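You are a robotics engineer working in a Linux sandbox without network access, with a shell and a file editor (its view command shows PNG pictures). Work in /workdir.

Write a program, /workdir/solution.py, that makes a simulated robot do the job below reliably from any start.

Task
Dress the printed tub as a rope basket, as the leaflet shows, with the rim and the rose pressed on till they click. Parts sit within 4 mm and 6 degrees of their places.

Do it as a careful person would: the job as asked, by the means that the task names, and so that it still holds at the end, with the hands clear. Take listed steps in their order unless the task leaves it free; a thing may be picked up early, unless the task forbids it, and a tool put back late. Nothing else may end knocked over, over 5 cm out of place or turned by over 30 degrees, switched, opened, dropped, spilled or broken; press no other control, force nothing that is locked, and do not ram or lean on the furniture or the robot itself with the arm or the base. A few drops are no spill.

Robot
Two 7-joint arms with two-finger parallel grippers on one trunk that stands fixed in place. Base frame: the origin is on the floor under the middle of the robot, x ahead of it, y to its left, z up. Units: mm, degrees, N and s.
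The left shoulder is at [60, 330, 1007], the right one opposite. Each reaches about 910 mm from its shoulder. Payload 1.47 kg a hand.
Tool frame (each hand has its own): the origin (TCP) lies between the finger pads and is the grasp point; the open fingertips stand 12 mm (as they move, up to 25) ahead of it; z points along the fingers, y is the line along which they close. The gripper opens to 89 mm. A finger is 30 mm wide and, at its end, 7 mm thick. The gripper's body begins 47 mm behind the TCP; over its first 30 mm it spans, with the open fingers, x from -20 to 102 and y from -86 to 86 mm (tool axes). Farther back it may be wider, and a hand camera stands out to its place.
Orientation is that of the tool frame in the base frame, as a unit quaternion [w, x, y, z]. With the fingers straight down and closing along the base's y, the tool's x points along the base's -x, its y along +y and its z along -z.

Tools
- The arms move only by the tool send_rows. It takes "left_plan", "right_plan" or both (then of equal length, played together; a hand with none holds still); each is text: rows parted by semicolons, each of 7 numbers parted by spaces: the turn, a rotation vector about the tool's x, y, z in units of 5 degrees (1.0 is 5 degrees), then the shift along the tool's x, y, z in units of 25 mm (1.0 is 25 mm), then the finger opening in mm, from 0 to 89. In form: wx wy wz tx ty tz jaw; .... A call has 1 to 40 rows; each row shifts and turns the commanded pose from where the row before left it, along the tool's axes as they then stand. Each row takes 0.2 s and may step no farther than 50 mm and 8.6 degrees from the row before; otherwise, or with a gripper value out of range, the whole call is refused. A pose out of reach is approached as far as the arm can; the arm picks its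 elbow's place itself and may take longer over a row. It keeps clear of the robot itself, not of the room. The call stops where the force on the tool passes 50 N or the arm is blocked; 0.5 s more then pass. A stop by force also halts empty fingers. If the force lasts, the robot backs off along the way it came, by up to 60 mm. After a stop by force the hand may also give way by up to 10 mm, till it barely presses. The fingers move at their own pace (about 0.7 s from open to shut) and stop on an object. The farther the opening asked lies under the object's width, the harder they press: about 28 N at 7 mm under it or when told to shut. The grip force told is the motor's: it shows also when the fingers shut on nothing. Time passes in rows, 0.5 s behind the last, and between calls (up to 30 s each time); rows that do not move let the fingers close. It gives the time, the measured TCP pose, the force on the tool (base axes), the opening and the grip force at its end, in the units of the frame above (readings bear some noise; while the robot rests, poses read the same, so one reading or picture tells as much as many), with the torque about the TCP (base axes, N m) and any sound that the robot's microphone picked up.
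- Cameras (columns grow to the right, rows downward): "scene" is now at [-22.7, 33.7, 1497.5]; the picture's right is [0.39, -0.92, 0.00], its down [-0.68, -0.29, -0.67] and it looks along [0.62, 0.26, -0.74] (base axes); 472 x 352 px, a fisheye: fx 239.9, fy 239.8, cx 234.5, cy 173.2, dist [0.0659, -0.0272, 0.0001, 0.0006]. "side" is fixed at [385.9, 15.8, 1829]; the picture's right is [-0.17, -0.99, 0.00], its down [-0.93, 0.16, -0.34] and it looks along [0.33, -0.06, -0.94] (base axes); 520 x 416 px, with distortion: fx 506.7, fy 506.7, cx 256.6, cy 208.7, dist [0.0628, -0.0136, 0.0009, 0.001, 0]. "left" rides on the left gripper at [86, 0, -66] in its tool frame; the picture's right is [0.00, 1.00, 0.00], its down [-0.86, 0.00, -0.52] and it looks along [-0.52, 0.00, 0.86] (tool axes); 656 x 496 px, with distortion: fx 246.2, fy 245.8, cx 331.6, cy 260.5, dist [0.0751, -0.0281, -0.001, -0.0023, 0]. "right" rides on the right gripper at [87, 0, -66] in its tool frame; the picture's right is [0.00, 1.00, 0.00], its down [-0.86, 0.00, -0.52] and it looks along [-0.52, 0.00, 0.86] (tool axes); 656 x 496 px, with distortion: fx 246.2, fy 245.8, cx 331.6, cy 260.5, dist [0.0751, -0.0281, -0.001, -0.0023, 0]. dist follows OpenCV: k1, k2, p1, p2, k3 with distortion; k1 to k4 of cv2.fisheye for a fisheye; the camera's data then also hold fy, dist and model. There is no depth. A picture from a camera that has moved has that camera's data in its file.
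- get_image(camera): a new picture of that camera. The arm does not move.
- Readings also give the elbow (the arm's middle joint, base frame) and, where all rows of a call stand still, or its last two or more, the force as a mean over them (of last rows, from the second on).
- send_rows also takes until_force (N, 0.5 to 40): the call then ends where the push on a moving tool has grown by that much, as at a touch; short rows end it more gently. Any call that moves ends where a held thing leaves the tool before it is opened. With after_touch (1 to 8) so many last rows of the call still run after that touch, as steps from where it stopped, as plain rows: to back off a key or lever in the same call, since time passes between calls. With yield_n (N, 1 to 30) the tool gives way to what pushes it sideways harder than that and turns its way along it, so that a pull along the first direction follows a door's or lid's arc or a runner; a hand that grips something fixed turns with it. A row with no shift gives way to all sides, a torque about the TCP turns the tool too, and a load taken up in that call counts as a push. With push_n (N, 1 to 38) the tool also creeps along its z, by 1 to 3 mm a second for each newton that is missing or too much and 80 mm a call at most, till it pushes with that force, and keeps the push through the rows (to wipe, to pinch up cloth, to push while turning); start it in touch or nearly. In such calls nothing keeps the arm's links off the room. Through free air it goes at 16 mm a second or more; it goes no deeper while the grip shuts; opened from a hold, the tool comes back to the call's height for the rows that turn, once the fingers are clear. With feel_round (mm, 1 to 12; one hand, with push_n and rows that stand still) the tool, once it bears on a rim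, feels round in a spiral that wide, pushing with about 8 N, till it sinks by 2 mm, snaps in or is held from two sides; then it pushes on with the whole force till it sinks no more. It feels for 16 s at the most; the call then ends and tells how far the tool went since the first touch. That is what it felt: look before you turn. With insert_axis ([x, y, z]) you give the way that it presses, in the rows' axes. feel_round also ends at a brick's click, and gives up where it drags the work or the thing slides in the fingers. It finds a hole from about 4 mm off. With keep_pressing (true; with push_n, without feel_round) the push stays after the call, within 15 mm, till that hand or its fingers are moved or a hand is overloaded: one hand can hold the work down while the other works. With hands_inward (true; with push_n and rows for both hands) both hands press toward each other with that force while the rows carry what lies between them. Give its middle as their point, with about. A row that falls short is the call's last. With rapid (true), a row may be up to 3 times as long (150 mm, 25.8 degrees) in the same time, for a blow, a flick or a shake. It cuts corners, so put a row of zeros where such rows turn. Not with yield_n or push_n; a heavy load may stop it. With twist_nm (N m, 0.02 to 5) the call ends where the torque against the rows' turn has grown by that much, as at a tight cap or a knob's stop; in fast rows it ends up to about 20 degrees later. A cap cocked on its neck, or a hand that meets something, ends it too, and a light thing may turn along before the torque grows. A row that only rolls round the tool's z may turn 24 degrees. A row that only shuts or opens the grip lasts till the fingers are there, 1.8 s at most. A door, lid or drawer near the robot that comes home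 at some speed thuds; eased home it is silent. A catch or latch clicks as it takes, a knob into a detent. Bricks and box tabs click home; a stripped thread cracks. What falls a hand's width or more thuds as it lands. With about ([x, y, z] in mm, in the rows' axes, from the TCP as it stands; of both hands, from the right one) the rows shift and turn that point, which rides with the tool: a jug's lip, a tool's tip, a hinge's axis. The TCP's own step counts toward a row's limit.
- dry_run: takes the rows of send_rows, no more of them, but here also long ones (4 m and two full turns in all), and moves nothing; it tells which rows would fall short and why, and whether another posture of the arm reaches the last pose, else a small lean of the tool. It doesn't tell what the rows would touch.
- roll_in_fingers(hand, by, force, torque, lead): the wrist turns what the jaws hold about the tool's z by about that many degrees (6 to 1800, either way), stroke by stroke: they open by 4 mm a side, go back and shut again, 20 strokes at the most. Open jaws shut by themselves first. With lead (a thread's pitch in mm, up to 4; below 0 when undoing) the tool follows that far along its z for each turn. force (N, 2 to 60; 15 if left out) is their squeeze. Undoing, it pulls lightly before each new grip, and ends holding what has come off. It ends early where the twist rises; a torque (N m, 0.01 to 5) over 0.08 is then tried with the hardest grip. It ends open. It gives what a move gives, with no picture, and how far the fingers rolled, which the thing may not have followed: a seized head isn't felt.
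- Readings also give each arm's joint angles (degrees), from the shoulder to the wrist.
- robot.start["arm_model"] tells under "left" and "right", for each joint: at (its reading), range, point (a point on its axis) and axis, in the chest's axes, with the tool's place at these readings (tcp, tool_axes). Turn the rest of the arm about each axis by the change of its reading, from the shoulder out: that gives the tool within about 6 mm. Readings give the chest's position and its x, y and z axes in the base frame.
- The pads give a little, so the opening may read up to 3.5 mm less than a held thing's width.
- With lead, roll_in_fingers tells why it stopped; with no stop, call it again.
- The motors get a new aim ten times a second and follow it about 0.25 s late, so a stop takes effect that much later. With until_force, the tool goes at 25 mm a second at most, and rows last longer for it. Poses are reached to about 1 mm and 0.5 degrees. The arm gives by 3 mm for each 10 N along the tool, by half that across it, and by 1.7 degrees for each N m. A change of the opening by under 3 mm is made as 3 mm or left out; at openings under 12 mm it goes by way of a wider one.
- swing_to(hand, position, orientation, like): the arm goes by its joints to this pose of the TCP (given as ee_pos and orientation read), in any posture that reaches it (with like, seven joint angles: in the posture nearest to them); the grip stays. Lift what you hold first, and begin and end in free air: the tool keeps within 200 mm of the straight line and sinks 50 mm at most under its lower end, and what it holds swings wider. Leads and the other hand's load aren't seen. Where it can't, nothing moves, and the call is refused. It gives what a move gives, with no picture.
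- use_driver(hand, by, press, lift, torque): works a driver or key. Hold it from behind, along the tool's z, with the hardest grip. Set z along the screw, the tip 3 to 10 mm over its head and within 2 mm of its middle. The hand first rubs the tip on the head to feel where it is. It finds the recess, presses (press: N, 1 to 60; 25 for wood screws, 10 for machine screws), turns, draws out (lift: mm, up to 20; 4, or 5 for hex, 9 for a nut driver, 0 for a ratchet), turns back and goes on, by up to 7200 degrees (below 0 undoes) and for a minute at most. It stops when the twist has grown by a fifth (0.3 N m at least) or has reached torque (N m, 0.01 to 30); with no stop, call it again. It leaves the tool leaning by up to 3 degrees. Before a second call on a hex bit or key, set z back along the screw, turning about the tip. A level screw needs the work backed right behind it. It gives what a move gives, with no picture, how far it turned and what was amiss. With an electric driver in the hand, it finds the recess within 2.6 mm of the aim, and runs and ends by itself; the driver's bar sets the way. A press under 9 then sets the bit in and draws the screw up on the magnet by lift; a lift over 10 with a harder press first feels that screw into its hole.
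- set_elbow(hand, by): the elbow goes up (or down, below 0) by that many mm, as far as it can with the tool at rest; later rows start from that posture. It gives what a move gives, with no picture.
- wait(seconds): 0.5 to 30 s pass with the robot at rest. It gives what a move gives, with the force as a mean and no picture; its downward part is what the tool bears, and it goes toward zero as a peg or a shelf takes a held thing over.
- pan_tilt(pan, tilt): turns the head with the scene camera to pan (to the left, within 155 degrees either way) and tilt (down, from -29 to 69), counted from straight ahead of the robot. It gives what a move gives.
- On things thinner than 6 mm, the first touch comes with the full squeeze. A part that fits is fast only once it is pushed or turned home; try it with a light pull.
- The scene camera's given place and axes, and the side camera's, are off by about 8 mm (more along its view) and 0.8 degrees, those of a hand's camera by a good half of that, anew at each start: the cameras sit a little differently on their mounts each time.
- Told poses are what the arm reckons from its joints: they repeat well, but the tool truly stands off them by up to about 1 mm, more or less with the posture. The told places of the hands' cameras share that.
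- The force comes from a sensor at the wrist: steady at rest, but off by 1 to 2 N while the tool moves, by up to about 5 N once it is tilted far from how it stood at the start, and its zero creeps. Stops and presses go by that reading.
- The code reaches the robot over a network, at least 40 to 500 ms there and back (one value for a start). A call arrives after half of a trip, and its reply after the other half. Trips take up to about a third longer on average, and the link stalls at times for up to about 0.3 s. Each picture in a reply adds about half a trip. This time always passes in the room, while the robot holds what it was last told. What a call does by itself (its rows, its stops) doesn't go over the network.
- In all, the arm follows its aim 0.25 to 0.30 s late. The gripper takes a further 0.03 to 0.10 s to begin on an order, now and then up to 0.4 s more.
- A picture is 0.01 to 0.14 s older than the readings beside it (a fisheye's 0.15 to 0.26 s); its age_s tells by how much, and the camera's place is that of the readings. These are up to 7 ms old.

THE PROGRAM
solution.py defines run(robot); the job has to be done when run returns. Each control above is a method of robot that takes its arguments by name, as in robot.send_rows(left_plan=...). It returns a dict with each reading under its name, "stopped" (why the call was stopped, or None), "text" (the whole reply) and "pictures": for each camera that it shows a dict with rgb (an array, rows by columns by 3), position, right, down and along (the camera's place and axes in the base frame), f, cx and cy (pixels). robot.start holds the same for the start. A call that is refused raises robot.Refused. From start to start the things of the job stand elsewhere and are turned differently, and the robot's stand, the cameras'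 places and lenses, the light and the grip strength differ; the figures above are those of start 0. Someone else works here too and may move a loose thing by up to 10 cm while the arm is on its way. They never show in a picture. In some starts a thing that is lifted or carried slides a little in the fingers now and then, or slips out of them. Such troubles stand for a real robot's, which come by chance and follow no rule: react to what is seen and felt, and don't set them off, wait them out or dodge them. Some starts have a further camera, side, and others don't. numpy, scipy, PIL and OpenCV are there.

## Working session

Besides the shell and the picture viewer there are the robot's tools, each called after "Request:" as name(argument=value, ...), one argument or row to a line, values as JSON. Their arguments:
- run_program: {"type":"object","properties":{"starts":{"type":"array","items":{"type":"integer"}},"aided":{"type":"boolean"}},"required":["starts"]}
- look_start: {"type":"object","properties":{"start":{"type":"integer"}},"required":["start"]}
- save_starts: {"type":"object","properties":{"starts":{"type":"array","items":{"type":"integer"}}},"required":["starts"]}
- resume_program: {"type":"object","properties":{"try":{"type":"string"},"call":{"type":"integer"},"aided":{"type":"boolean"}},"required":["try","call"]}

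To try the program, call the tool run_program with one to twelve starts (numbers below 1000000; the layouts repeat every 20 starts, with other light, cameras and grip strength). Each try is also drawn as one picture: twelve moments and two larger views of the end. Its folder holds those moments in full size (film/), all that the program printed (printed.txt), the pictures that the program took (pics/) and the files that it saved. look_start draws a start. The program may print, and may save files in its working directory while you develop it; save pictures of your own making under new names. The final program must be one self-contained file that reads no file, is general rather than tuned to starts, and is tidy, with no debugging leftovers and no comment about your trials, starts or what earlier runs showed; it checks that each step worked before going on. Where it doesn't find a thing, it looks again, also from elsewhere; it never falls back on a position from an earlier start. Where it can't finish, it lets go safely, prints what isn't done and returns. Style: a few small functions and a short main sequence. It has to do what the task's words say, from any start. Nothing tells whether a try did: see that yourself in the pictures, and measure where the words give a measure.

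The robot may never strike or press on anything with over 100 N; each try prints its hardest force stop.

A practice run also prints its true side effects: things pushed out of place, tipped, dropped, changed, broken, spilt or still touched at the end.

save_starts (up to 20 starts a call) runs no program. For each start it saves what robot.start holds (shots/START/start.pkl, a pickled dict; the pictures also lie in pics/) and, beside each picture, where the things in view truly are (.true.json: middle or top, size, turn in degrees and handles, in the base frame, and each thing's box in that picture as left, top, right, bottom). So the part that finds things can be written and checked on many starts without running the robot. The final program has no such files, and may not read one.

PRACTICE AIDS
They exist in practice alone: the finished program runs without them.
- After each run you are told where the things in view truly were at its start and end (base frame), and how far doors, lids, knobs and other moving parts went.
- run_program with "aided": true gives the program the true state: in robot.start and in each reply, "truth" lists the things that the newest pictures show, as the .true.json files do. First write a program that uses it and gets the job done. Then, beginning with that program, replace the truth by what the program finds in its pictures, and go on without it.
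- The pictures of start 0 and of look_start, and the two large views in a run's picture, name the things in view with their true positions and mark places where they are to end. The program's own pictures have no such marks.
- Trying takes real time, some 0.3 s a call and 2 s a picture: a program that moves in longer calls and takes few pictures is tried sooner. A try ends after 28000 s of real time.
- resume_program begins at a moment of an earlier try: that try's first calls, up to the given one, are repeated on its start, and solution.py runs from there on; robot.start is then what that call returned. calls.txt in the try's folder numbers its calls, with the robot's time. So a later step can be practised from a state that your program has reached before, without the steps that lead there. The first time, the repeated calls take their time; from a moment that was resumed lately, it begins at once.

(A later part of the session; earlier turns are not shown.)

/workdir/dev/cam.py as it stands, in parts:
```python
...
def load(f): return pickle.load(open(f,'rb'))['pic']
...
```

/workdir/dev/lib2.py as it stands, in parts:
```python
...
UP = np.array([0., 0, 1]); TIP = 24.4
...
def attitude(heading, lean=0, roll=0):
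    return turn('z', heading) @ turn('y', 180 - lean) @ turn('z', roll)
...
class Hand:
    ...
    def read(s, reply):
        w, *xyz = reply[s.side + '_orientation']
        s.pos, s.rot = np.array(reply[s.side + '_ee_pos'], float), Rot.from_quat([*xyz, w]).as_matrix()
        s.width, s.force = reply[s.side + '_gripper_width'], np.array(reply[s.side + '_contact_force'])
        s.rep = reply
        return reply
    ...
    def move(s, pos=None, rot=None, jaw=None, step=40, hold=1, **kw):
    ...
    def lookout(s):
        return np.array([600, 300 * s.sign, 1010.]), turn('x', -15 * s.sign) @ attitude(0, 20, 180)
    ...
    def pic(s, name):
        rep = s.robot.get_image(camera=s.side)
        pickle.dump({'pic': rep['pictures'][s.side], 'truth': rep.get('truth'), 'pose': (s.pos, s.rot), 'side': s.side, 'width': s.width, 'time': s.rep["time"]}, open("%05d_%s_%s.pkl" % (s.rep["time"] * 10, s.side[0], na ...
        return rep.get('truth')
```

Request:
resume_program(
  try="runs/014_start3",
  call=206,
  aided=true,
)

```text
start 3: the program ran to its end; ended at 443 s after 75 calls; force stops 0; side effects: dt rose is still touched; picture: runs/016_start3/film.png
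truly, at the start (base frame, mm): printed tub middle [712.0, 0.0, 816.0], turned -90.0 degrees; braid hoop middle [602.0, 190.0, 761.0], turned -90.0 degrees; braid hoop middle [752.0, -190.0, 761.0], turned -90.0 degrees; plait hoop middle [602.0, 340.0, 755.0], turned -90.0 degrees; pearl hoop middle [752.0, -340.0, 756.0], turned -90.0 degrees; plait hoop middle [602.0, -340.0, 755.0], turned -90.0 degrees; braid hoop middle [752.0, 190.0, 761.0], turned -90.0 degrees; coiled tub lid middle [602.0, -190.0, 765.0], turned -90.0 degrees; satin rim middle [752.0, 340.0, 757.0], turned -90.0 degrees; rose knob middle [587.0, -20.0, 762.0], turned -90.0 degrees
truly, at the end (base frame, mm): printed tub middle [710.0, 1.0, 816.0], turned -90.0 degrees; braid hoop middle [709.0, 0.0, 769.0], turned -88.0 degrees; braid hoop middle [711.0, 2.0, 794.0], turned -95.0 degrees; plait hoop middle [709.0, 1.0, 813.0], turned -89.0 degrees; pearl hoop middle [709.0, 2.0, 826.0], turned -90.0 degrees; plait hoop middle [709.0, 2.0, 839.0], turned -90.0 degrees; braid hoop middle [709.0, 1.0, 857.0], turned -88.0 degrees; coiled tub lid middle [709.0, 0.0, 896.0], turned -91.0 degrees; satin rim middle [710.0, 1.0, 879.0], turned -96.0 degrees; rose knob middle [709.0, -6.0, 935.0], turned -90.0 degrees; grey work board middle [677.0, 0.0, 744.0], turned -90.0 degrees; leaflet middle [979.0, -238.0, 873.0], turned -89.0 degrees
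rose knob (0, 0) sank 14.3 F [-0.3  0.   1.2] T [0.0, 0.0, 0.0] rel [0. 0.] tilt 3 0 base moved [0. 0. 0.] [711.0, 3.0] 31.4
rose knob (2, 0) sank 9.1 F [-0.7 -0.2  0.6] T [0.02, -0.04, 0.01] rel [2. 1.] tilt 3 0 base moved [1. 0. 0.] [711.0, 3.0] 31.4
rose knob (-2, 0) sank 14.5 F [-0.3  0.1  2.7] T [-0.02, -0.06, 0.01] rel [ 0. -1.] tilt 3 0 base moved [-1.  1.  0.] [712.0, 3.0] 31.4
rose knob (0, 2) sank 9.6 F [-0.6  0.   0.5] T [-0.07, -0.09, -0.01] rel [0. 2.] tilt 3 0 base moved [0. 0. 0.] [710.0, 3.0] 31.4
rose knob (0, -2) sank 14.2 F [-0.5  0.2  1. ] T [0.0, -0.13, 0.01] rel [-1. -1.] tilt 3 0 base moved [ 0. -1.  0.] [710.0, 3.0] 31.4
rose knob (3, 0) sank 8.7 F [-0.6  0.   0.6] T [-0.01, -0.11, 0.0] rel [3. 1.] tilt 3 0 base moved [0. 0. 0.] [710.0, 2.0] 31.4
rose knob (-3, 0) sank 10.3 F [-0.3 -0.3  0.7] T [0.0, -0.13, 0.0] rel [-1.  0.] tilt 3 0 base moved [-1.  0.  0.] [710.0, 2.0] 31.4
rose knob (0, 3) sank 9.4 F [-0.6 -0.3  0.4] T [-0.01, -0.09, 0.0] rel [0. 1.] tilt 3 0 base moved [0. 1. 0.] [709.0, 2.0] 31.4
rose knob (0, -3) sank 14.4 F [-0.7  0.3  1.9] T [0.03, -0.13, 0.02] rel [0. 0.] tilt 3 0 base moved [ 1. -2.  0.] [709.0, 3.0] 31.4
rose knob (4, 0) sank 8.6 F [-0.5 -0.1  0.7] T [0.03, -0.09, 0.01] rel [5. 0.] tilt 3 0 base moved [0. 0. 0.] [709.0, 0.0] 31.4
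rose knob (-4, 0) sank 8.6 F [-0.7  0.2  0.5] T [0.0, -0.12, 0.0] rel [-3.  1.] tilt 3 0 base moved [0. 0. 0.] [709.0, 0.0] 31.4
rose knob (0, 4) sank 8.4 F [-0.7 -0.4  0.6] T [0.06, -0.13, 0.03] rel [0. 4.] tilt 3 0 base moved [0. 0. 0.] [709.0, 0.0] 31.4
rose knob (0, -4) sank 8.8 F [-0.8 -0.2  0.7] T [0.02, -0.13, 0.01] rel [ 1. -4.] tilt 3 0 base moved [0. 0. 0.] [709.0, 0.0] 31.4
rose knob (0, 5.5) sank 8.5 F [-0.9 -0.2  0.6] T [0.05, -0.18, 0.02] rel [0. 6.] tilt 3 0 base moved [0. 0. 0.] [709.0, 0.0] 31.4
rose knob (0, -5.5) sank 9.2 F [-0.5  0.2  0.8] T [-0.02, -0.1, 0.0] rel [ 1. -6.] tilt 3 0 base moved [0. 0. 0.] [709.0, 0.0] 31.4
```

Request:
resume_program(
  try="runs/014_start3",
  call=185,
  aided=true,
)

```text
start 3: the program ran to its end; ended at 409 s after 75 calls; force stops 0; side effects: dt lid is still touched; picture: runs/017_start3/film.png
truly, at the start (base frame, mm): printed tub middle [712.0, 0.0, 816.0], turned -90.0 degrees; braid hoop middle [602.0, 190.0, 761.0], turned -90.0 degrees; braid hoop middle [752.0, -190.0, 761.0], turned -90.0 degrees; plait hoop middle [602.0, 340.0, 755.0], turned -90.0 degrees; pearl hoop middle [752.0, -340.0, 756.0], turned -90.0 degrees; plait hoop middle [602.0, -340.0, 755.0], turned -90.0 degrees; braid hoop middle [752.0, 190.0, 761.0], turned -90.0 degrees; coiled tub lid middle [602.0, -190.0, 765.0], turned -90.0 degrees; satin rim middle [752.0, 340.0, 757.0], turned -90.0 degrees; rose knob middle [587.0, -20.0, 762.0], turned -90.0 degrees
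truly, at the end (base frame, mm): printed tub middle [712.0, 1.0, 816.0], turned -89.0 degrees; braid hoop middle [711.0, 0.0, 769.0], turned -88.0 degrees; braid hoop middle [713.0, 2.0, 794.0], turned -94.0 degrees; plait hoop middle [710.0, 1.0, 813.0], turned -88.0 degrees; pearl hoop middle [710.0, 2.0, 826.0], turned -89.0 degrees; plait hoop middle [710.0, 2.0, 839.0], turned -89.0 degrees; braid hoop middle [711.0, 1.0, 857.0], turned -88.0 degrees; coiled tub lid middle [711.0, -4.0, 910.0], turned -90.0 degrees; satin rim middle [712.0, 1.0, 879.0], turned -95.0 degrees; rose knob middle [587.0, -20.0, 762.0], turned -90.0 degrees; grey work board middle [677.0, 0.0, 744.0], turned -90.0 degrees; leaflet middle [979.0, -238.0, 873.0], turned -89.0 degrees
coiled tub lid (0, 0) sank 14.9 F [-0.5  0.2  0.6] T [-0.04, -0.08, 0.01] rel [-1.  0.] tilt 0 0 base moved [1. 0. 0.] [711.0, 3.0] 17.5
coiled tub lid (2, 0) sank 14.8 F [-0.5  0.1  0.5] T [0.04, -0.13, 0.01] rel [2. 0.] tilt 0 0 base moved [1. 0. 0.] [712.0, 3.0] 17.5
coiled tub lid (-2, 0) sank 14.9 F [0.2 0.4 0.8] T [-0.03, -0.04, 0.0] rel [-2.  0.] tilt 0 0 base moved [0. 0. 0.] [713.0, 3.0] 17.5
coiled tub lid (0, 2) sank 15.0 F [-0.1  0.2  0.4] T [-0.02, -0.02, 0.0] rel [-1.  1.] tilt 0 0 base moved [1. 1. 0.] [712.0, 3.0] 17.5
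coiled tub lid (0, -2) sank 14.9 F [-0.1 -0.1  0.7] T [0.02, -0.04, 0.01] rel [ 0. -1.] tilt 0 0 base moved [0. 0. 0.] [713.0, 4.0] 17.5
coiled tub lid (3, 0) sank 14.8 F [0.2 0.4 0.8] T [-0.02, -0.05, 0.01] rel [1. 0.] tilt 0 0 base moved [1. 0. 0.] [713.0, 4.0] 17.5
coiled tub lid (-3, 0) sank 14.9 F [-0.4  0.3  0.6] T [-0.01, -0.01, -0.01] rel [-2.  0.] tilt 0 0 base moved [-1.  0.  0.] [714.0, 4.0] 17.5
coiled tub lid (0, 3) sank 14.9 F [0.  0.2 1.1] T [-0.02, -0.06, 0.01] rel [1. 2.] tilt 0 0 base moved [0. 2. 0.] [713.0, 4.0] 17.5
coiled tub lid (0, -3) sank 14.9 F [-0.4  0.4  0.9] T [-0.02, -0.13, 0.0] rel [ 1. -2.] tilt 0 0 base moved [-1. -2.  0.] [713.0, 6.0] 17.5
coiled tub lid (4, 0) sank 14.8 F [-0.4  0.3  0.6] T [-0.03, -0.08, 0.0] rel [1. 0.] tilt 0 0 base moved [3. 0. 0.] [712.0, 4.0] 17.5
coiled tub lid (-4, 0) sank 14.9 F [-0.5 -0.2  0.9] T [0.01, -0.02, 0.01] rel [-2.  0.] tilt 0 0 base moved [-3.  0.  0.] [715.0, 4.0] 17.5
coiled tub lid (0, 4) sank 8.4 F [-0.7 -0.2  0.3] T [0.02, -0.09, 0.02] rel [-1.  5.] tilt 0 0 base moved [1. 0. 0.] [711.0, 4.0] 17.5
coiled tub lid (0, -4) sank 15.0 F [-0.5  0.   0.5] T [0.09, -0.14, 0.02] rel [ 1. -2.] tilt 0 0 base moved [-1. -2.  0.] [712.0, 4.0] 17.5
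coiled tub lid (0, 5.5) sank 8.1 F [-0.6 -0.3  0.7] T [0.05, -0.09, 0.01] rel [0. 5.] tilt 0 0 base moved [0. 0. 0.] [711.0, 1.0] 17.5
coiled tub lid (0, -5.5) sank 7.9 F [-0.5  0.1  0.7] T [-0.01, -0.04, 0.02] rel [-1. -5.] tilt 0 0 base moved [1. 0. 0.] [711.0, 1.0] 17.5
```

Request:
resume_program(
  try="runs/014_start3",
  call=148,
  aided=true,
)

```text
start 3: the program ran to its end; ended at 343 s after 75 calls; force stops 0; side effects: dt rim is still touched; picture: runs/018_start3/film.png
truly, at the start (base frame, mm): printed tub middle [712.0, 0.0, 816.0], turned -90.0 degrees; braid hoop middle [602.0, 190.0, 761.0], turned -90.0 degrees; braid hoop middle [752.0, -190.0, 761.0], turned -90.0 degrees; plait hoop middle [602.0, 340.0, 755.0], turned -90.0 degrees; pearl hoop middle [752.0, -340.0, 756.0], turned -90.0 degrees; plait hoop middle [602.0, -340.0, 755.0], turned -90.0 degrees; braid hoop middle [752.0, 190.0, 761.0], turned -90.0 degrees; coiled tub lid middle [602.0, -190.0, 765.0], turned -90.0 degrees; satin rim middle [752.0, 340.0, 757.0], turned -90.0 degrees; rose knob middle [587.0, -20.0, 762.0], turned -90.0 degrees
truly, at the end (base frame, mm): printed tub middle [686.0, 1.0, 816.0], turned -90.0 degrees; braid hoop middle [686.0, 0.0, 769.0], turned -89.0 degrees; braid hoop middle [687.0, 1.0, 794.0], turned -95.0 degrees; plait hoop middle [684.0, 1.0, 813.0], turned -90.0 degrees; pearl hoop middle [684.0, 1.0, 826.0], turned -90.0 degrees; plait hoop middle [684.0, 1.0, 839.0], turned -89.0 degrees; braid hoop middle [684.0, 1.0, 857.0], turned -88.0 degrees; coiled tub lid middle [602.0, -190.0, 765.0], turned -90.0 degrees; satin rim middle [686.0, -5.0, 903.0], turned -89.0 degrees; rose knob middle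 [587.0, -20.0, 762.0], turned -90.0 degrees; grey work board middle [677.0, 0.0, 744.0], turned -90.0 degrees; leaflet middle [979.0, -238.0, 873.0], turned -89.0 degrees
satin rim (0, 0) sank 15.2 F [ 0.   0.2 -0.2] T [-0.02, 0.0, -0.01] rel [ 2. -1.] tilt 1 0 base moved [-1.  0.  0.] [712.0, 0.0] 13.2
satin rim (2, 0) sank 18.8 F [0.  0.  0.1] T [-0.06, -0.03, -0.01] rel [1. 0.] tilt 1 0 base moved [2. 0. 1.] [711.0, 0.0] 13.2
satin rim (-2, 0) sank 18.9 F [0.  0.2 0.1] T [-0.06, -0.02, -0.01] rel [0. 0.] tilt 1 0 base moved [ -2.   0. -13.] [711.0, 0.0] 13.2
satin rim (0, 2) sank 19.2 F [0.2 0.1 0.4] T [-0.06, 0.0, -0.01] rel [ 1. -1.] tilt 1 0 base moved [ -1.   2. -20.] [709.0, 1.0] 13.2
satin rim (0, -2) sank 14.5 F [-0.2  0.3  0.4] T [-0.05, -0.06, -0.01] rel [ 1. -1.] tilt 1 0 base moved [  0.  -1. -20.] [707.0, 3.0] 13.2
satin rim (3, 0) sank 19.4 F [0.2 0.1 0. ] T [-0.07, -0.01, 0.0] rel [1. 0.] tilt 1 0 base moved [3. 0. 0.] [707.0, 2.0] 13.2
satin rim (-3, 0) sank 7.6 F [-0.3  0.2  0.5] T [-0.04, -0.03, -0.01] rel [8. 3.] tilt 2 0 base moved [-10.  -3. -19.] [709.0, 2.0] 13.2
satin rim (0, 3) sank 13.9 F [-0.3  0.2  0.5] T [-0.06, -0.04, -0.01] rel [0. 2.] tilt 2 0 base moved [0. 0. 0.] [699.0, -1.0] 13.2
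satin rim (0, -3) sank 13.3 F [0.1 0.5 0.7] T [-0.05, -0.02, 0.0] rel [ 0. -2.] tilt 2 0 base moved [ 1. -2.  0.] [699.0, -1.0] 13.2
satin rim (4, 0) sank 19.5 F [0.1 0.1 0.6] T [-0.06, 0.01, -0.02] rel [1. 0.] tilt 2 0 base moved [2. 0. 0.] [700.0, -3.0] 13.2
satin rim (-4, 0) sank 7.7 F [0.  0.4 0.7] T [-0.05, 0.02, -0.01] rel [14. -5.] tilt 2 0 base moved [-18.   3. -20.] [702.0, -1.0] 13.2
satin rim (0, 4) sank 13.7 F [-0.3  0.   0.4] T [-0.08, -0.03, -0.03] rel [-1.  3.] tilt 2 0 base moved [1. 1. 0.] [684.0, 2.0] 13.2
satin rim (0, -4) sank 13.6 F [0.  0.4 0.6] T [-0.05, -0.03, 0.0] rel [-1. -3.] tilt 2 0 base moved [ 1. -2.  0.] [685.0, 3.0] 13.2
satin rim (0, 5.5) sank 9.2 F [-0.2  0.3  0.2] T [-0.05, -0.01, 0.0] rel [0. 5.] tilt 3 0 base moved [0. 0. 0.] [686.0, 1.0] 13.2
satin rim (0, -5.5) sank 9.2 F [-0.3  0.3 -0.1] T [-0.04, -0.01, 0.0] rel [ 0. -7.] tilt 3 0 base moved [0. 0. 0.] [686.0, 1.0] 13.2
```

Request:
resume_program(
  try="runs/014_start3",
  call=64,
  aided=true,
)

```text
start 3: the program ran to its end; ended at 203 s after 75 calls; force stops 0; side effects: dt plait is still touched; picture: runs/019_start3/film.png
truly, at the start (base frame, mm): printed tub middle [712.0, 0.0, 816.0], turned -90.0 degrees; braid hoop middle [602.0, 190.0, 761.0], turned -90.0 degrees; braid hoop middle [752.0, -190.0, 761.0], turned -90.0 degrees; plait hoop middle [602.0, 340.0, 755.0], turned -90.0 degrees; pearl hoop middle [752.0, -340.0, 756.0], turned -90.0 degrees; plait hoop middle [602.0, -340.0, 755.0], turned -90.0 degrees; braid hoop middle [752.0, 190.0, 761.0], turned -90.0 degrees; coiled tub lid middle [602.0, -190.0, 765.0], turned -90.0 degrees; satin rim middle [752.0, 340.0, 757.0], turned -90.0 degrees; rose knob middle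 [587.0, -20.0, 762.0], turned -90.0 degrees
truly, at the end (base frame, mm): printed tub middle [716.0, -4.0, 816.0], turned -90.0 degrees; braid hoop middle [715.0, -5.0, 769.0], turned -89.0 degrees; braid hoop middle [717.0, -3.0, 794.0], turned -95.0 degrees; plait hoop middle [715.0, -9.0, 901.0], turned -90.0 degrees; pearl hoop middle [752.0, -340.0, 756.0], turned -90.0 degrees; plait hoop middle [602.0, -340.0, 755.0], turned -90.0 degrees; braid hoop middle [752.0, 190.0, 761.0], turned -90.0 degrees; coiled tub lid middle [602.0, -190.0, 765.0], turned -90.0 degrees; satin rim middle [752.0, 340.0, 757.0], turned -90.0 degrees; rose knob middle [587.0, -20.0, 762.0], turned -90.0 degrees; grey work board middle [677.0, 0.0, 744.0], turned -90.0 degrees; leaflet middle [979.0, -238.0, 873.0], turned -89.0 degrees
plait hoop (0, 0) sank 12.6 F [0.  0.  0.4] T [-0.02, -0.01, -0.01] rel [0. 0.] tilt 0 0 base moved [0. 0. 0.] [712.0, 0.0] 8.9
plait hoop (2, 0) sank 12.5 F [0.4 0.1 0.4] T [-0.04, 0.02, -0.01] rel [2. 0.] tilt 0 0 base moved [0. 0. 0.] [712.0, 0.0] 8.9
plait hoop (-2, 0) sank 12.6 F [0.1 0.1 0.6] T [-0.02, -0.01, 0.0] rel [-3.  1.] tilt 0 0 base moved [ 1. -1.  0.] [712.0, 0.0] 8.9
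plait hoop (0, 2) sank 12.4 F [0.2 0.2 0.4] T [-0.03, -0.02, -0.01] rel [0. 2.] tilt 0 0 base moved [1. 0. 0.] [712.0, -1.0] 8.9
plait hoop (0, -2) sank 12.6 F [0.2 0.1 0.6] T [-0.03, -0.02, -0.01] rel [ 1. -2.] tilt 0 0 base moved [0. 0. 0.] [713.0, -1.0] 8.9
plait hoop (3, 0) sank 12.6 F [-0.2  0.3  0.3] T [-0.04, -0.01, 0.0] rel [2. 0.] tilt 0 0 base moved [1. 0. 0.] [713.0, -1.0] 8.9
plait hoop (-3, 0) sank 12.6 F [0.2 0.3 0.6] T [-0.05, 0.0, 0.0] rel [-3.  0.] tilt 1 0 base moved [0. 0. 0.] [714.0, -1.0] 8.9
plait hoop (0, 3) sank 12.4 F [0.2 0.  0.5] T [-0.04, -0.03, -0.01] rel [0. 3.] tilt 1 0 base moved [0. 0. 0.] [714.0, -1.0] 8.9
plait hoop (0, -3) sank 12.7 F [0.2 0.2 0.2] T [-0.05, -0.01, -0.01] rel [ 0. -3.] tilt 1 0 base moved [0. 0. 0.] [714.0, -1.0] 8.9
plait hoop (4, 0) sank 12.7 F [ 0.2 -0.1  0.7] T [0.0, 0.0, -0.01] rel [3. 0.] tilt 1 0 base moved [ 1. -1.  0.] [714.0, -1.0] 8.9
plait hoop (-4, 0) sank 12.6 F [0.4 0.2 0.5] T [-0.07, 0.0, -0.01] rel [-3.  0.] tilt 1 0 base moved [0. 0. 0.] [715.0, -2.0] 8.9
plait hoop (0, 4) sank 12.8 F [0.1 0.  0.4] T [-0.04, -0.02, -0.02] rel [0. 3.] tilt 1 0 base moved [0. 1. 0.] [715.0, -2.0] 8.9
plait hoop (0, -4) sank 12.6 F [0.3 0.3 0.6] T [-0.03, -0.03, 0.0] rel [ 0. -3.] tilt 0 0 base moved [ 0. -2.  1.] [715.0, -1.0] 8.9
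plait hoop (0, 5.5) sank 8.8 F [ 0.1  0.  -0.1] T [-0.01, 0.03, -0.01] rel [0. 6.] tilt 2 0 base moved [0. 0. 0.] [715.0, -3.0] 9.2
plait hoop (0, -5.5) sank 11.0 F [-0.1  0.1 -0.1] T [-0.02, -0.01, -0.01] rel [-1. -4.] tilt 3 0 base moved [ 1. -1.  0.] [715.0, -3.0] 9.2
```

```bash
cd /workdir; cat > dev/e10.py <<'E'
def run(robot):
    h = Hand(robot, 'right'); h.jaw = 0; R = attitude(0, 14, 0); off = 6 * UP - R @ [0, 0, TIP]
    def rose(tag):
        t = [t for t in robot.get_image(camera='side')['truth'] if 'rose' in t['name']]
        print(tag, t and (t[0]['centre'], t[0]['yaw'], t[0]['tilt'], t[0]['foot_top_z'])); return t[0] if t else None
    for x, y, z, vx in [(587, -100, 795, 0), (587, -100, 850, 0), (587, -100, 930, 0), (570, -150, 795, 1), (570, -150, 850, 1), (570, -150, 930, 1), (570, -150, 930, 1), (690, 0, 925, 0), (670, 0, 925, 0), (655, 0, 925, 0), (645, 0, 925, 0)]:
        h.move(h.pos * [1, 1, 0] + (max(z, 940 if x > 600 or h.pos[0] > 640 else 0) + off[2]) * UP, R)
        h.move([x, y, h.pos[2]] + off * [1, 1, 0], R); h.move([x, y, z] + off, R)
        h.move(h.pos + [60 * vx, 0, 0], R, jaw=35, step=25, hold=4)
        h.move(h.pos * [1, 1, 0] + 965 * UP, jaw=52)
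        t = rose((x, y, z, vx))
        if t is None or t['tilt'] > 10:
            h.move(*h.lookout(), hold=2); h.pic('fallen'); return
        c = np.array([*t['centre'][:2], t['foot_top_z'][0]])
        h.move(c * [1, 1, 0] + off * [1, 1, 0] + 965 * UP, R); h.move(c + off, R, step=20, hold=2); h.move(jaw=0, hold=3)
E
cat dev/lib2.py dev/e10.py > solution.py; python3 - <<'E'
import pickle
for s in (3,):
    print(pickle.load(open('/workdir/shots/%d/start.pkl'%s,'rb'))['pictures'].keys())
import glob
print([f.split('/')[-2] for f in sorted(glob.glob('/workdir/shots/*/start.pkl')) if 'side' in pickle.load(open(f,'rb'))['pictures']])
E
```

```text
dict_keys(['scene', 'right', 'left', 'side'])
['0', '1', '10', '1005', '103', '11', '12', '13', '14', '15', '16', '17', '18', '19', '2', '20', '20006', '21', '3', '300007', '4', '42', '5', '504', '6', '7', '777', '8', '9', '999988']
```

Request:
resume_program(
  try="runs/014_start3",
  call=198,
  aided=true,
)

```text
start 3: the program ran to its end; ended at 386 s after 26 calls; force stops 0; side effects: none; picture: runs/020_start3/film.png
truly, at the start (base frame, mm): printed tub middle [712.0, 0.0, 816.0], turned -90.0 degrees; braid hoop middle [602.0, 190.0, 761.0], turned -90.0 degrees; braid hoop middle [752.0, -190.0, 761.0], turned -90.0 degrees; plait hoop middle [602.0, 340.0, 755.0], turned -90.0 degrees; pearl hoop middle [752.0, -340.0, 756.0], turned -90.0 degrees; plait hoop middle [602.0, -340.0, 755.0], turned -90.0 degrees; braid hoop middle [752.0, 190.0, 761.0], turned -90.0 degrees; coiled tub lid middle [602.0, -190.0, 765.0], turned -90.0 degrees; satin rim middle [752.0, 340.0, 757.0], turned -90.0 degrees; rose knob middle [587.0, -20.0, 762.0], turned -90.0 degrees
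truly, at the end (base frame, mm): printed tub middle [711.0, 3.0, 816.0], turned -90.0 degrees; braid hoop middle [711.0, 1.0, 769.0], turned -88.0 degrees; braid hoop middle [713.0, 4.0, 794.0], turned -95.0 degrees; plait hoop middle [710.0, 3.0, 813.0], turned -89.0 degrees; pearl hoop middle [710.0, 3.0, 826.0], turned -90.0 degrees; plait hoop middle [710.0, 3.0, 839.0], turned -90.0 degrees; braid hoop middle [710.0, 2.0, 857.0], turned -88.0 degrees; coiled tub lid middle [711.0, 3.0, 896.0], turned -90.0 degrees; satin rim middle [711.0, 3.0, 879.0], turned -96.0 degrees; rose knob middle [586.0, -127.0, 763.0], turned -89.0 degrees; grey work board middle [677.0, 0.0, 744.0], turned -90.0 degrees; leaflet middle [979.0, -238.0, 873.0], turned -89.0 degrees
(587, -100, 795, 0) ([586.0, -95.0, 762.0], -90.0, 0, [749.0, 776.0])
   t362.4 right [ 580.8 -100.2  879.7] err [0.  0.1 0.1] F [-0.2  0.1  0.2] w 35.3 ['heard: thud']
(587, -100, 850, 0) ([585.0, -100.0, 762.0], -91.0, 0, [749.0, 776.0])
   t377.2 right [581.2 -99.6 960. ] err [-0.1  0.2  0.5] F [-0.3 -0.1  0.3] w 35.3 ['heard: thud']
(587, -100, 930, 0) ([586.0, -127.0, 763.0], -89.0, 80, [745.0, 781.0])
```

```bash
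cd /workdir; python3 - <<'E'
s=open('dev/e10.py').read()
s=s.replace("[(587, -100, 795, 0), (587, -100, 850, 0), (587, -100, 930, 0), ","[")
open('dev/e10.py','w').write(s)
E
cat dev/lib2.py dev/e10.py > solution.py
```

```text
(no output)
```

Request:
resume_program(
  try="runs/014_start3",
  call=198,
  aided=true,
)

```text
start 3: the program ran to its end; ended at 388 s after 26 calls; force stops 0; side effects: none; picture: runs/021_start3/film.png
truly, at the start (base frame, mm): printed tub middle [712.0, 0.0, 816.0], turned -90.0 degrees; braid hoop middle [602.0, 190.0, 761.0], turned -90.0 degrees; braid hoop middle [752.0, -190.0, 761.0], turned -90.0 degrees; plait hoop middle [602.0, 340.0, 755.0], turned -90.0 degrees; pearl hoop middle [752.0, -340.0, 756.0], turned -90.0 degrees; plait hoop middle [602.0, -340.0, 755.0], turned -90.0 degrees; braid hoop middle [752.0, 190.0, 761.0], turned -90.0 degrees; coiled tub lid middle [602.0, -190.0, 765.0], turned -90.0 degrees; satin rim middle [752.0, 340.0, 757.0], turned -90.0 degrees; rose knob middle [587.0, -20.0, 762.0], turned -90.0 degrees
truly, at the end (base frame, mm): printed tub middle [711.0, 3.0, 816.0], turned -90.0 degrees; braid hoop middle [711.0, 1.0, 769.0], turned -88.0 degrees; braid hoop middle [713.0, 4.0, 794.0], turned -95.0 degrees; plait hoop middle [710.0, 3.0, 813.0], turned -89.0 degrees; pearl hoop middle [710.0, 3.0, 826.0], turned -90.0 degrees; plait hoop middle [710.0, 3.0, 839.0], turned -90.0 degrees; braid hoop middle [710.0, 2.0, 857.0], turned -88.0 degrees; coiled tub lid middle [711.0, 3.0, 896.0], turned -90.0 degrees; satin rim middle [711.0, 3.0, 879.0], turned -96.0 degrees; rose knob middle [551.0, -149.0, 763.0], turned -90.0 degrees; grey work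 board middle [677.0, 0.0, 744.0], turned -90.0 degrees; leaflet middle [979.0, -238.0, 873.0], turned -89.0 degrees
(570, -150, 795, 1) ([571.0, -145.0, 762.0], -90.0, 0, [749.0, 776.0])
   t363.7 right [ 624.4 -149.4  879.9] err [-0.2 -0.1 -0.2] F [-0.4  0.4  0.5] w 35.3 ['heard: thud']
(570, -150, 850, 1) ([577.0, -145.0, 762.0], -90.0, 0, [749.0, 776.0])
   t379.1 right [ 624.5 -150.5  959.3] err [ 0.2 -0.2 -1. ] F [-0.4  0.3  0.3] w 35.3 ['heard: thud']
(570, -150, 930, 1) ([551.0, -149.0, 763.0], -90.0, 80, [745.0, 781.0])
```

```bash
cd /workdir; cat > dev/vis.py <<'E'
import numpy as np, cv2
from scipy.spatial.transform import Rotation as Rot
RANDOM = np.random.default_rng(0)
UP = np.array([0., 0, 1])
WARM, RED, GREEN, DARK, ANY = np.array([7., 0, -7]), np.array([2., -2, 0]), np.array([0, 3., -3]), np.array([-1.5] * 3), None
MOUNT = np.array([86.3, 0, -65.7])
MOUNT_AXES = np.array([[0, 1, 0], [-0.8572, 0, -0.5150], [-0.5150, 0, 0.8572]])
class View:
    def __init__(self, picture, eye, axes):
        self.picture, self.eye, self.axes = picture, eye, axes
        self.log = np.log(cv2.GaussianBlur(picture['rgb'].astype(np.float32), (0, 0), 0.7) + 8)
    def pixels(self, points):
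        lens, k = self.picture, [float(v) for v in self.picture['dist']]
        x, y, z = np.moveaxis(((points - self.eye) @ self.axes.T).astype(np.float32), -1, 0)
        x, y = x / np.maximum(z, 1), y / np.maximum(z, 1)
        r2 = np.minimum(x * x + y * y, 3)
        scale = 1 + r2 * (k[0] + r2 * k[1]) + 2 * (k[2] * y + k[3] * x)
        return (np.float32(lens['f'] * (x * scale + k[3] * r2) + lens['cx']),
                np.float32(lens['fy'] * (y * scale + k[2] * r2) + lens['cy']))
    def colour(self, points):
        return cv2.remap(self.log, *self.pixels(points), cv2.INTER_LINEAR, borderValue=[np.nan] * 3)
    def step(self, inner, outer, hue):
        change = self.colour(inner) - self.colour(outer)
        amount = 3 * np.linalg.norm(change, axis=-1) if hue is ANY else change @ hue
        return np.nan_to_num(amount / (1 + abs(amount)))
def frames(poses):
    return Rot.from_rotvec(poses[..., 3:5] @ np.eye(2, 3), degrees=True).as_matrix()
def match(views, edges, poses, gap, count=72):
    angles = np.linspace(0, 2 * np.pi, count, endpoint=False)
    axes = frames(poses)
    out = np.stack([np.cos(angles), np.sin(angles)], 1) @ axes[:, :, :2].transpose(0, 2, 1)
    total = weight = 0
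    for view in views:
        facing = np.einsum('nki,ni->nk', out, view.eye - poses[:, :3])
        for radius, near, far, hue in edges:
            z = np.where(facing > radius, near, far)
            used = np.isfinite(z)
            points = poses[:, None, :3] + radius * out + np.nan_to_num(z)[..., None] * axes[:, None, :, 2]
            total = total + (used * view.step(points - gap * out, points + gap * out, hue)).sum(1)
            weight = weight + used.sum(1)
    return total / np.maximum(weight, 1)
def search(score, guess, spread, gaps=(3, 0.8), rounds=18):
    mean, cov = np.array(guess, float), np.diag(np.square(spread, dtype=float))
    for gap in np.geomspace(*gaps, rounds):
        tries = RANDOM.multivariate_normal(mean, cov, 240)
        best = tries[np.argsort(-score(tries, gap))[:30]]
        cov = 0.3 * cov + 0.7 * (best - mean).T @ (best - mean) / len(best)
        mean = best.mean(0)
    return mean
def fit(views, edges, guess, spread, pull=0.002):
    guess = np.r_[guess, 0, 0][:5]; free = np.array(spread) > 0
    def score(poses, gap):
        return match(views, edges, poses, gap) - pull * np.log1p(((poses - guess)[:, free] / np.array(spread)[free]) ** 2).sum(1)
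    pose = search(score, guess, spread)
    return pose, match(views, edges, pose[None], 1.5)[0]
def calibrate(pictures):
    runs = [([15, 51.5, -1], [15, 51.5, 11], [0, 1, 0]), ([15, 52.5, -17], [15, 52.5, -6], [0, 1, 0]),
            ([15, 46.5, 11.7], [15, 50.5, 11.7], [0, 0, 1]), ([-12, 44.3, 11.9], [12, 44.3, 11.9], [0, -1, 0]),
            ([-13.9, 44.3, -18], [-13.9, 44.3, 9], [0, -1, 0])]
    points = np.vstack([np.linspace(a, b, 8) * [1, s, 1] for a, b, _ in runs for s in (1, -1)])
    out = np.vstack([np.tile(o, (8, 1)) * [1, s, 1] for _, _, o in runs for s in (1, -1)])
    views = [View(p, MOUNT, MOUNT_AXES) for p in pictures]
    def score(errors, gap):
        seen = points + np.cross(np.radians(errors[:, None, 3:]), points - MOUNT) - errors[:, None, :3]
        sharp = np.mean([v.step(seen - gap * out, seen + gap * out, DARK / 3).mean(1) for v in views], 0)
        return sharp - 0.006 * (errors[:, 3:] ** 2).sum(1)
    error = search(score, np.zeros(6), [5, 4, 6, .3, .3, .3], (5, 0.6), 30)
    turn = Rot.from_rotvec(error[3:], degrees=True).as_matrix()
    return MOUNT + error[:3] @ turn, MOUNT_AXES @ turn, error, score(error[None], .6)[0]
E
cat > dev/data.py <<'E'
import glob,pickle,os,sys,time
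from vis import *
np.set_printoptions(precision=2, suppress=True, linewidth=170)
RUNS=['014_start3']+['015_start%d'%s for s in (0,1,4,5,6,7)]
NM={'braid hoop':'braid','plait hoop':'plait','pearl hoop':'pearl','satin rim':'rim','coiled tub lid':'lid','rose knob':'rose','printed tub':'tub'}
HT=dict(braid=25,plait=12,pearl=14,rim=16,lid=32,rose=27,tub=135)
def ld(f): return pickle.load(open(f,'rb'))
def cals():
    if os.path.exists('/tmp/cals.pkl'): return ld('/tmp/cals.pkl')
    C={}
    for r in RUNS:
        for s in 'lr':
            fs=glob.glob(f'/workdir/runs/{r}/*_{s}_cal.pkl')+sorted(glob.glob(f'/workdir/runs/{r}/*_{s}_braid_look.pkl'))[:1]
            ps=[ld(f)['pic'] for f in fs]; C[r,s]=calibrate(ps); print(r,s,C[r,s][2],round(C[r,s][3],2),'single',[calibrate([p])[2][:3]-C[r,s][2][:3] for p in ps])
    pickle.dump(C,open('/tmp/cals.pkl','wb')); return C
C=cals()
def load(pat,runs=RUNS):
    out=[]
    for r in runs:
        for f in sorted(glob.glob(f'/workdir/runs/{r}/{pat}.pkl')):
            d=ld(f); e,A=C[r,d['side'][0]][:2]; p,R=d['pose']
            v=View(d['pic'],p+R@e,A@R.T); v.name=r[4:]+'/'+f.split('/')[-1][:-4]; v.p,v.R,v.width=p,R,d['width']
            v.things=[(NM[t['name']],np.array([*t['centre'][:2],(t['foot_top_z'][0]+t['foot_top_z'][1]-HT[NM[t['name']]])/2]),t['tilt']) for t in d['truth'] if t['name'] in NM]
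            out.append(v)
    return out
def draw(v,edges,pose,im=None,s=2,col=(255,0,255)):
    if im is None: im=cv2.resize((255*(v.picture['rgb']/255.)**.7).astype(np.uint8),None,fx=s,fy=s,interpolation=cv2.INTER_CUBIC)
    a=np.linspace(0,2*np.pi,72,endpoint=False); A=frames(np.r_[pose,0,0][None,:5])[0]; out=np.c_[np.cos(a),np.sin(a)]@A[:,:2].T
    for r,n,f,h in edges:
        z=np.where(out@(v.eye-pose[:3])>r,n,f); P=(pose[:3]+r*out+z[:,None]*A[:,2])[np.isfinite(z)]
        for u,w in zip(*v.pixels(P)): cv2.circle(im,(int(((u+.5)*s-.5)*16),int(((w+.5)*s-.5)*16)),16,col,-1,cv2.LINE_AA,4)
    return im
if __name__=='__main__':
    V=load('*_close')
    print(np.mean([np.array([v.picture[k] for k in('right','down','along')])@v.R for v in V],0).round(4).tolist())
E
cd dev; rm -f /tmp/cals.pkl; time python3 data.py
```

```text
014_start3 l [-3.44  2.   -0.07  0.03  0.35  0.16] 0.57 single [array([-0.1 ,  0.47, -0.22]), array([-0.13, -0.06, -0.26])]
014_start3 r [ 2.47 -0.37 -9.41 -0.28 -0.27 -0.03] 0.42 single [array([ 0.67, -0.8 ,  0.99]), array([ 4.93, -4.14, -3.42])]
015_start0 l [-1.19  1.72  6.92  0.27 -0.22  0.04] 0.6 single [array([0.06, 0.1 , 0.12]), array([-0.07,  0.29, -0.1 ])]
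015_start0 r [-2.12  1.62 -5.3  -0.08 -0.05  0.09] 0.47 single [array([-0.03, -0.03, -0.2 ]), array([ 4.54, -3.69, -3.25])]
015_start1 l [ 2.82 -0.04 -0.67 -0.29 -0.13  0.18] 0.58 single [array([ 0.07, -0.12,  0.13]), array([-0.01,  0.18,  0.  ])]
015_start1 r [ 2.04 -7.08 -2.5   1.14  0.5   0.29] 0.33 single [array([-3.93,  2.42,  3.96]), array([0.4 , 0.93, 1.18])]
015_start4 l [-5.71 -1.03  1.56 -0.18  0.19  0.48] 0.62 single [array([-0.06,  0.22, -0.16]), array([-0.16, -0.06, -0.1 ])]
015_start4 r [-1.47  3.43  4.89  0.3  -0.24 -0.16] 0.6 single [array([ 0.39, -0.04,  0.68]), array([ 0.36, -0.29,  0.44])]
015_start5 l [-4.16  0.67 13.14  0.62  0.15 -0.07] 0.63 single [array([ 0.18, -0.5 ,  0.24]), array([-0.05,  0.6 , -0.11])]
015_start5 r [-5.2  -0.18  9.04  0.19  0.35 -0.56] 0.57 single [array([ 0.35, -4.47, -0.92]), array([-0.  ,  0.12, -0.3 ])]
015_start6 l [-3.23 -1.17  9.04 -0.25  0.2   0.16] 0.6 single [array([-0.12,  0.02, -0.14]), array([0.07, 0.14, 0.08])]
015_start6 r [-4.21 -2.69  4.44 -0.06  0.4   0.35] 0.42 single [array([ 0.07, -1.03, -0.03]), array([-0.14,  1.8 , -0.02])]
015_start7 l [-2.77 -1.6   0.27  0.24  0.01  0.07] 0.6 single [array([-0.18,  0.37, -0.33]), array([ 0.15, -0.25,  0.32])]
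015_start7 r [ 3.01  0.01 -1.61 -0.13 -0.49 -0.09] 0.56 single [array([-0.01,  0.6 , -0.12]), array([ 0.38, -0.64,  0.49])]
[[0.0001, 1.0, 0.0001], [-0.8561, 0.0001, -0.5169], [-0.5169, -0.0001, 0.8561]]
real	0m6.872s
user	0m5.544s
sys	0m0.846s
```

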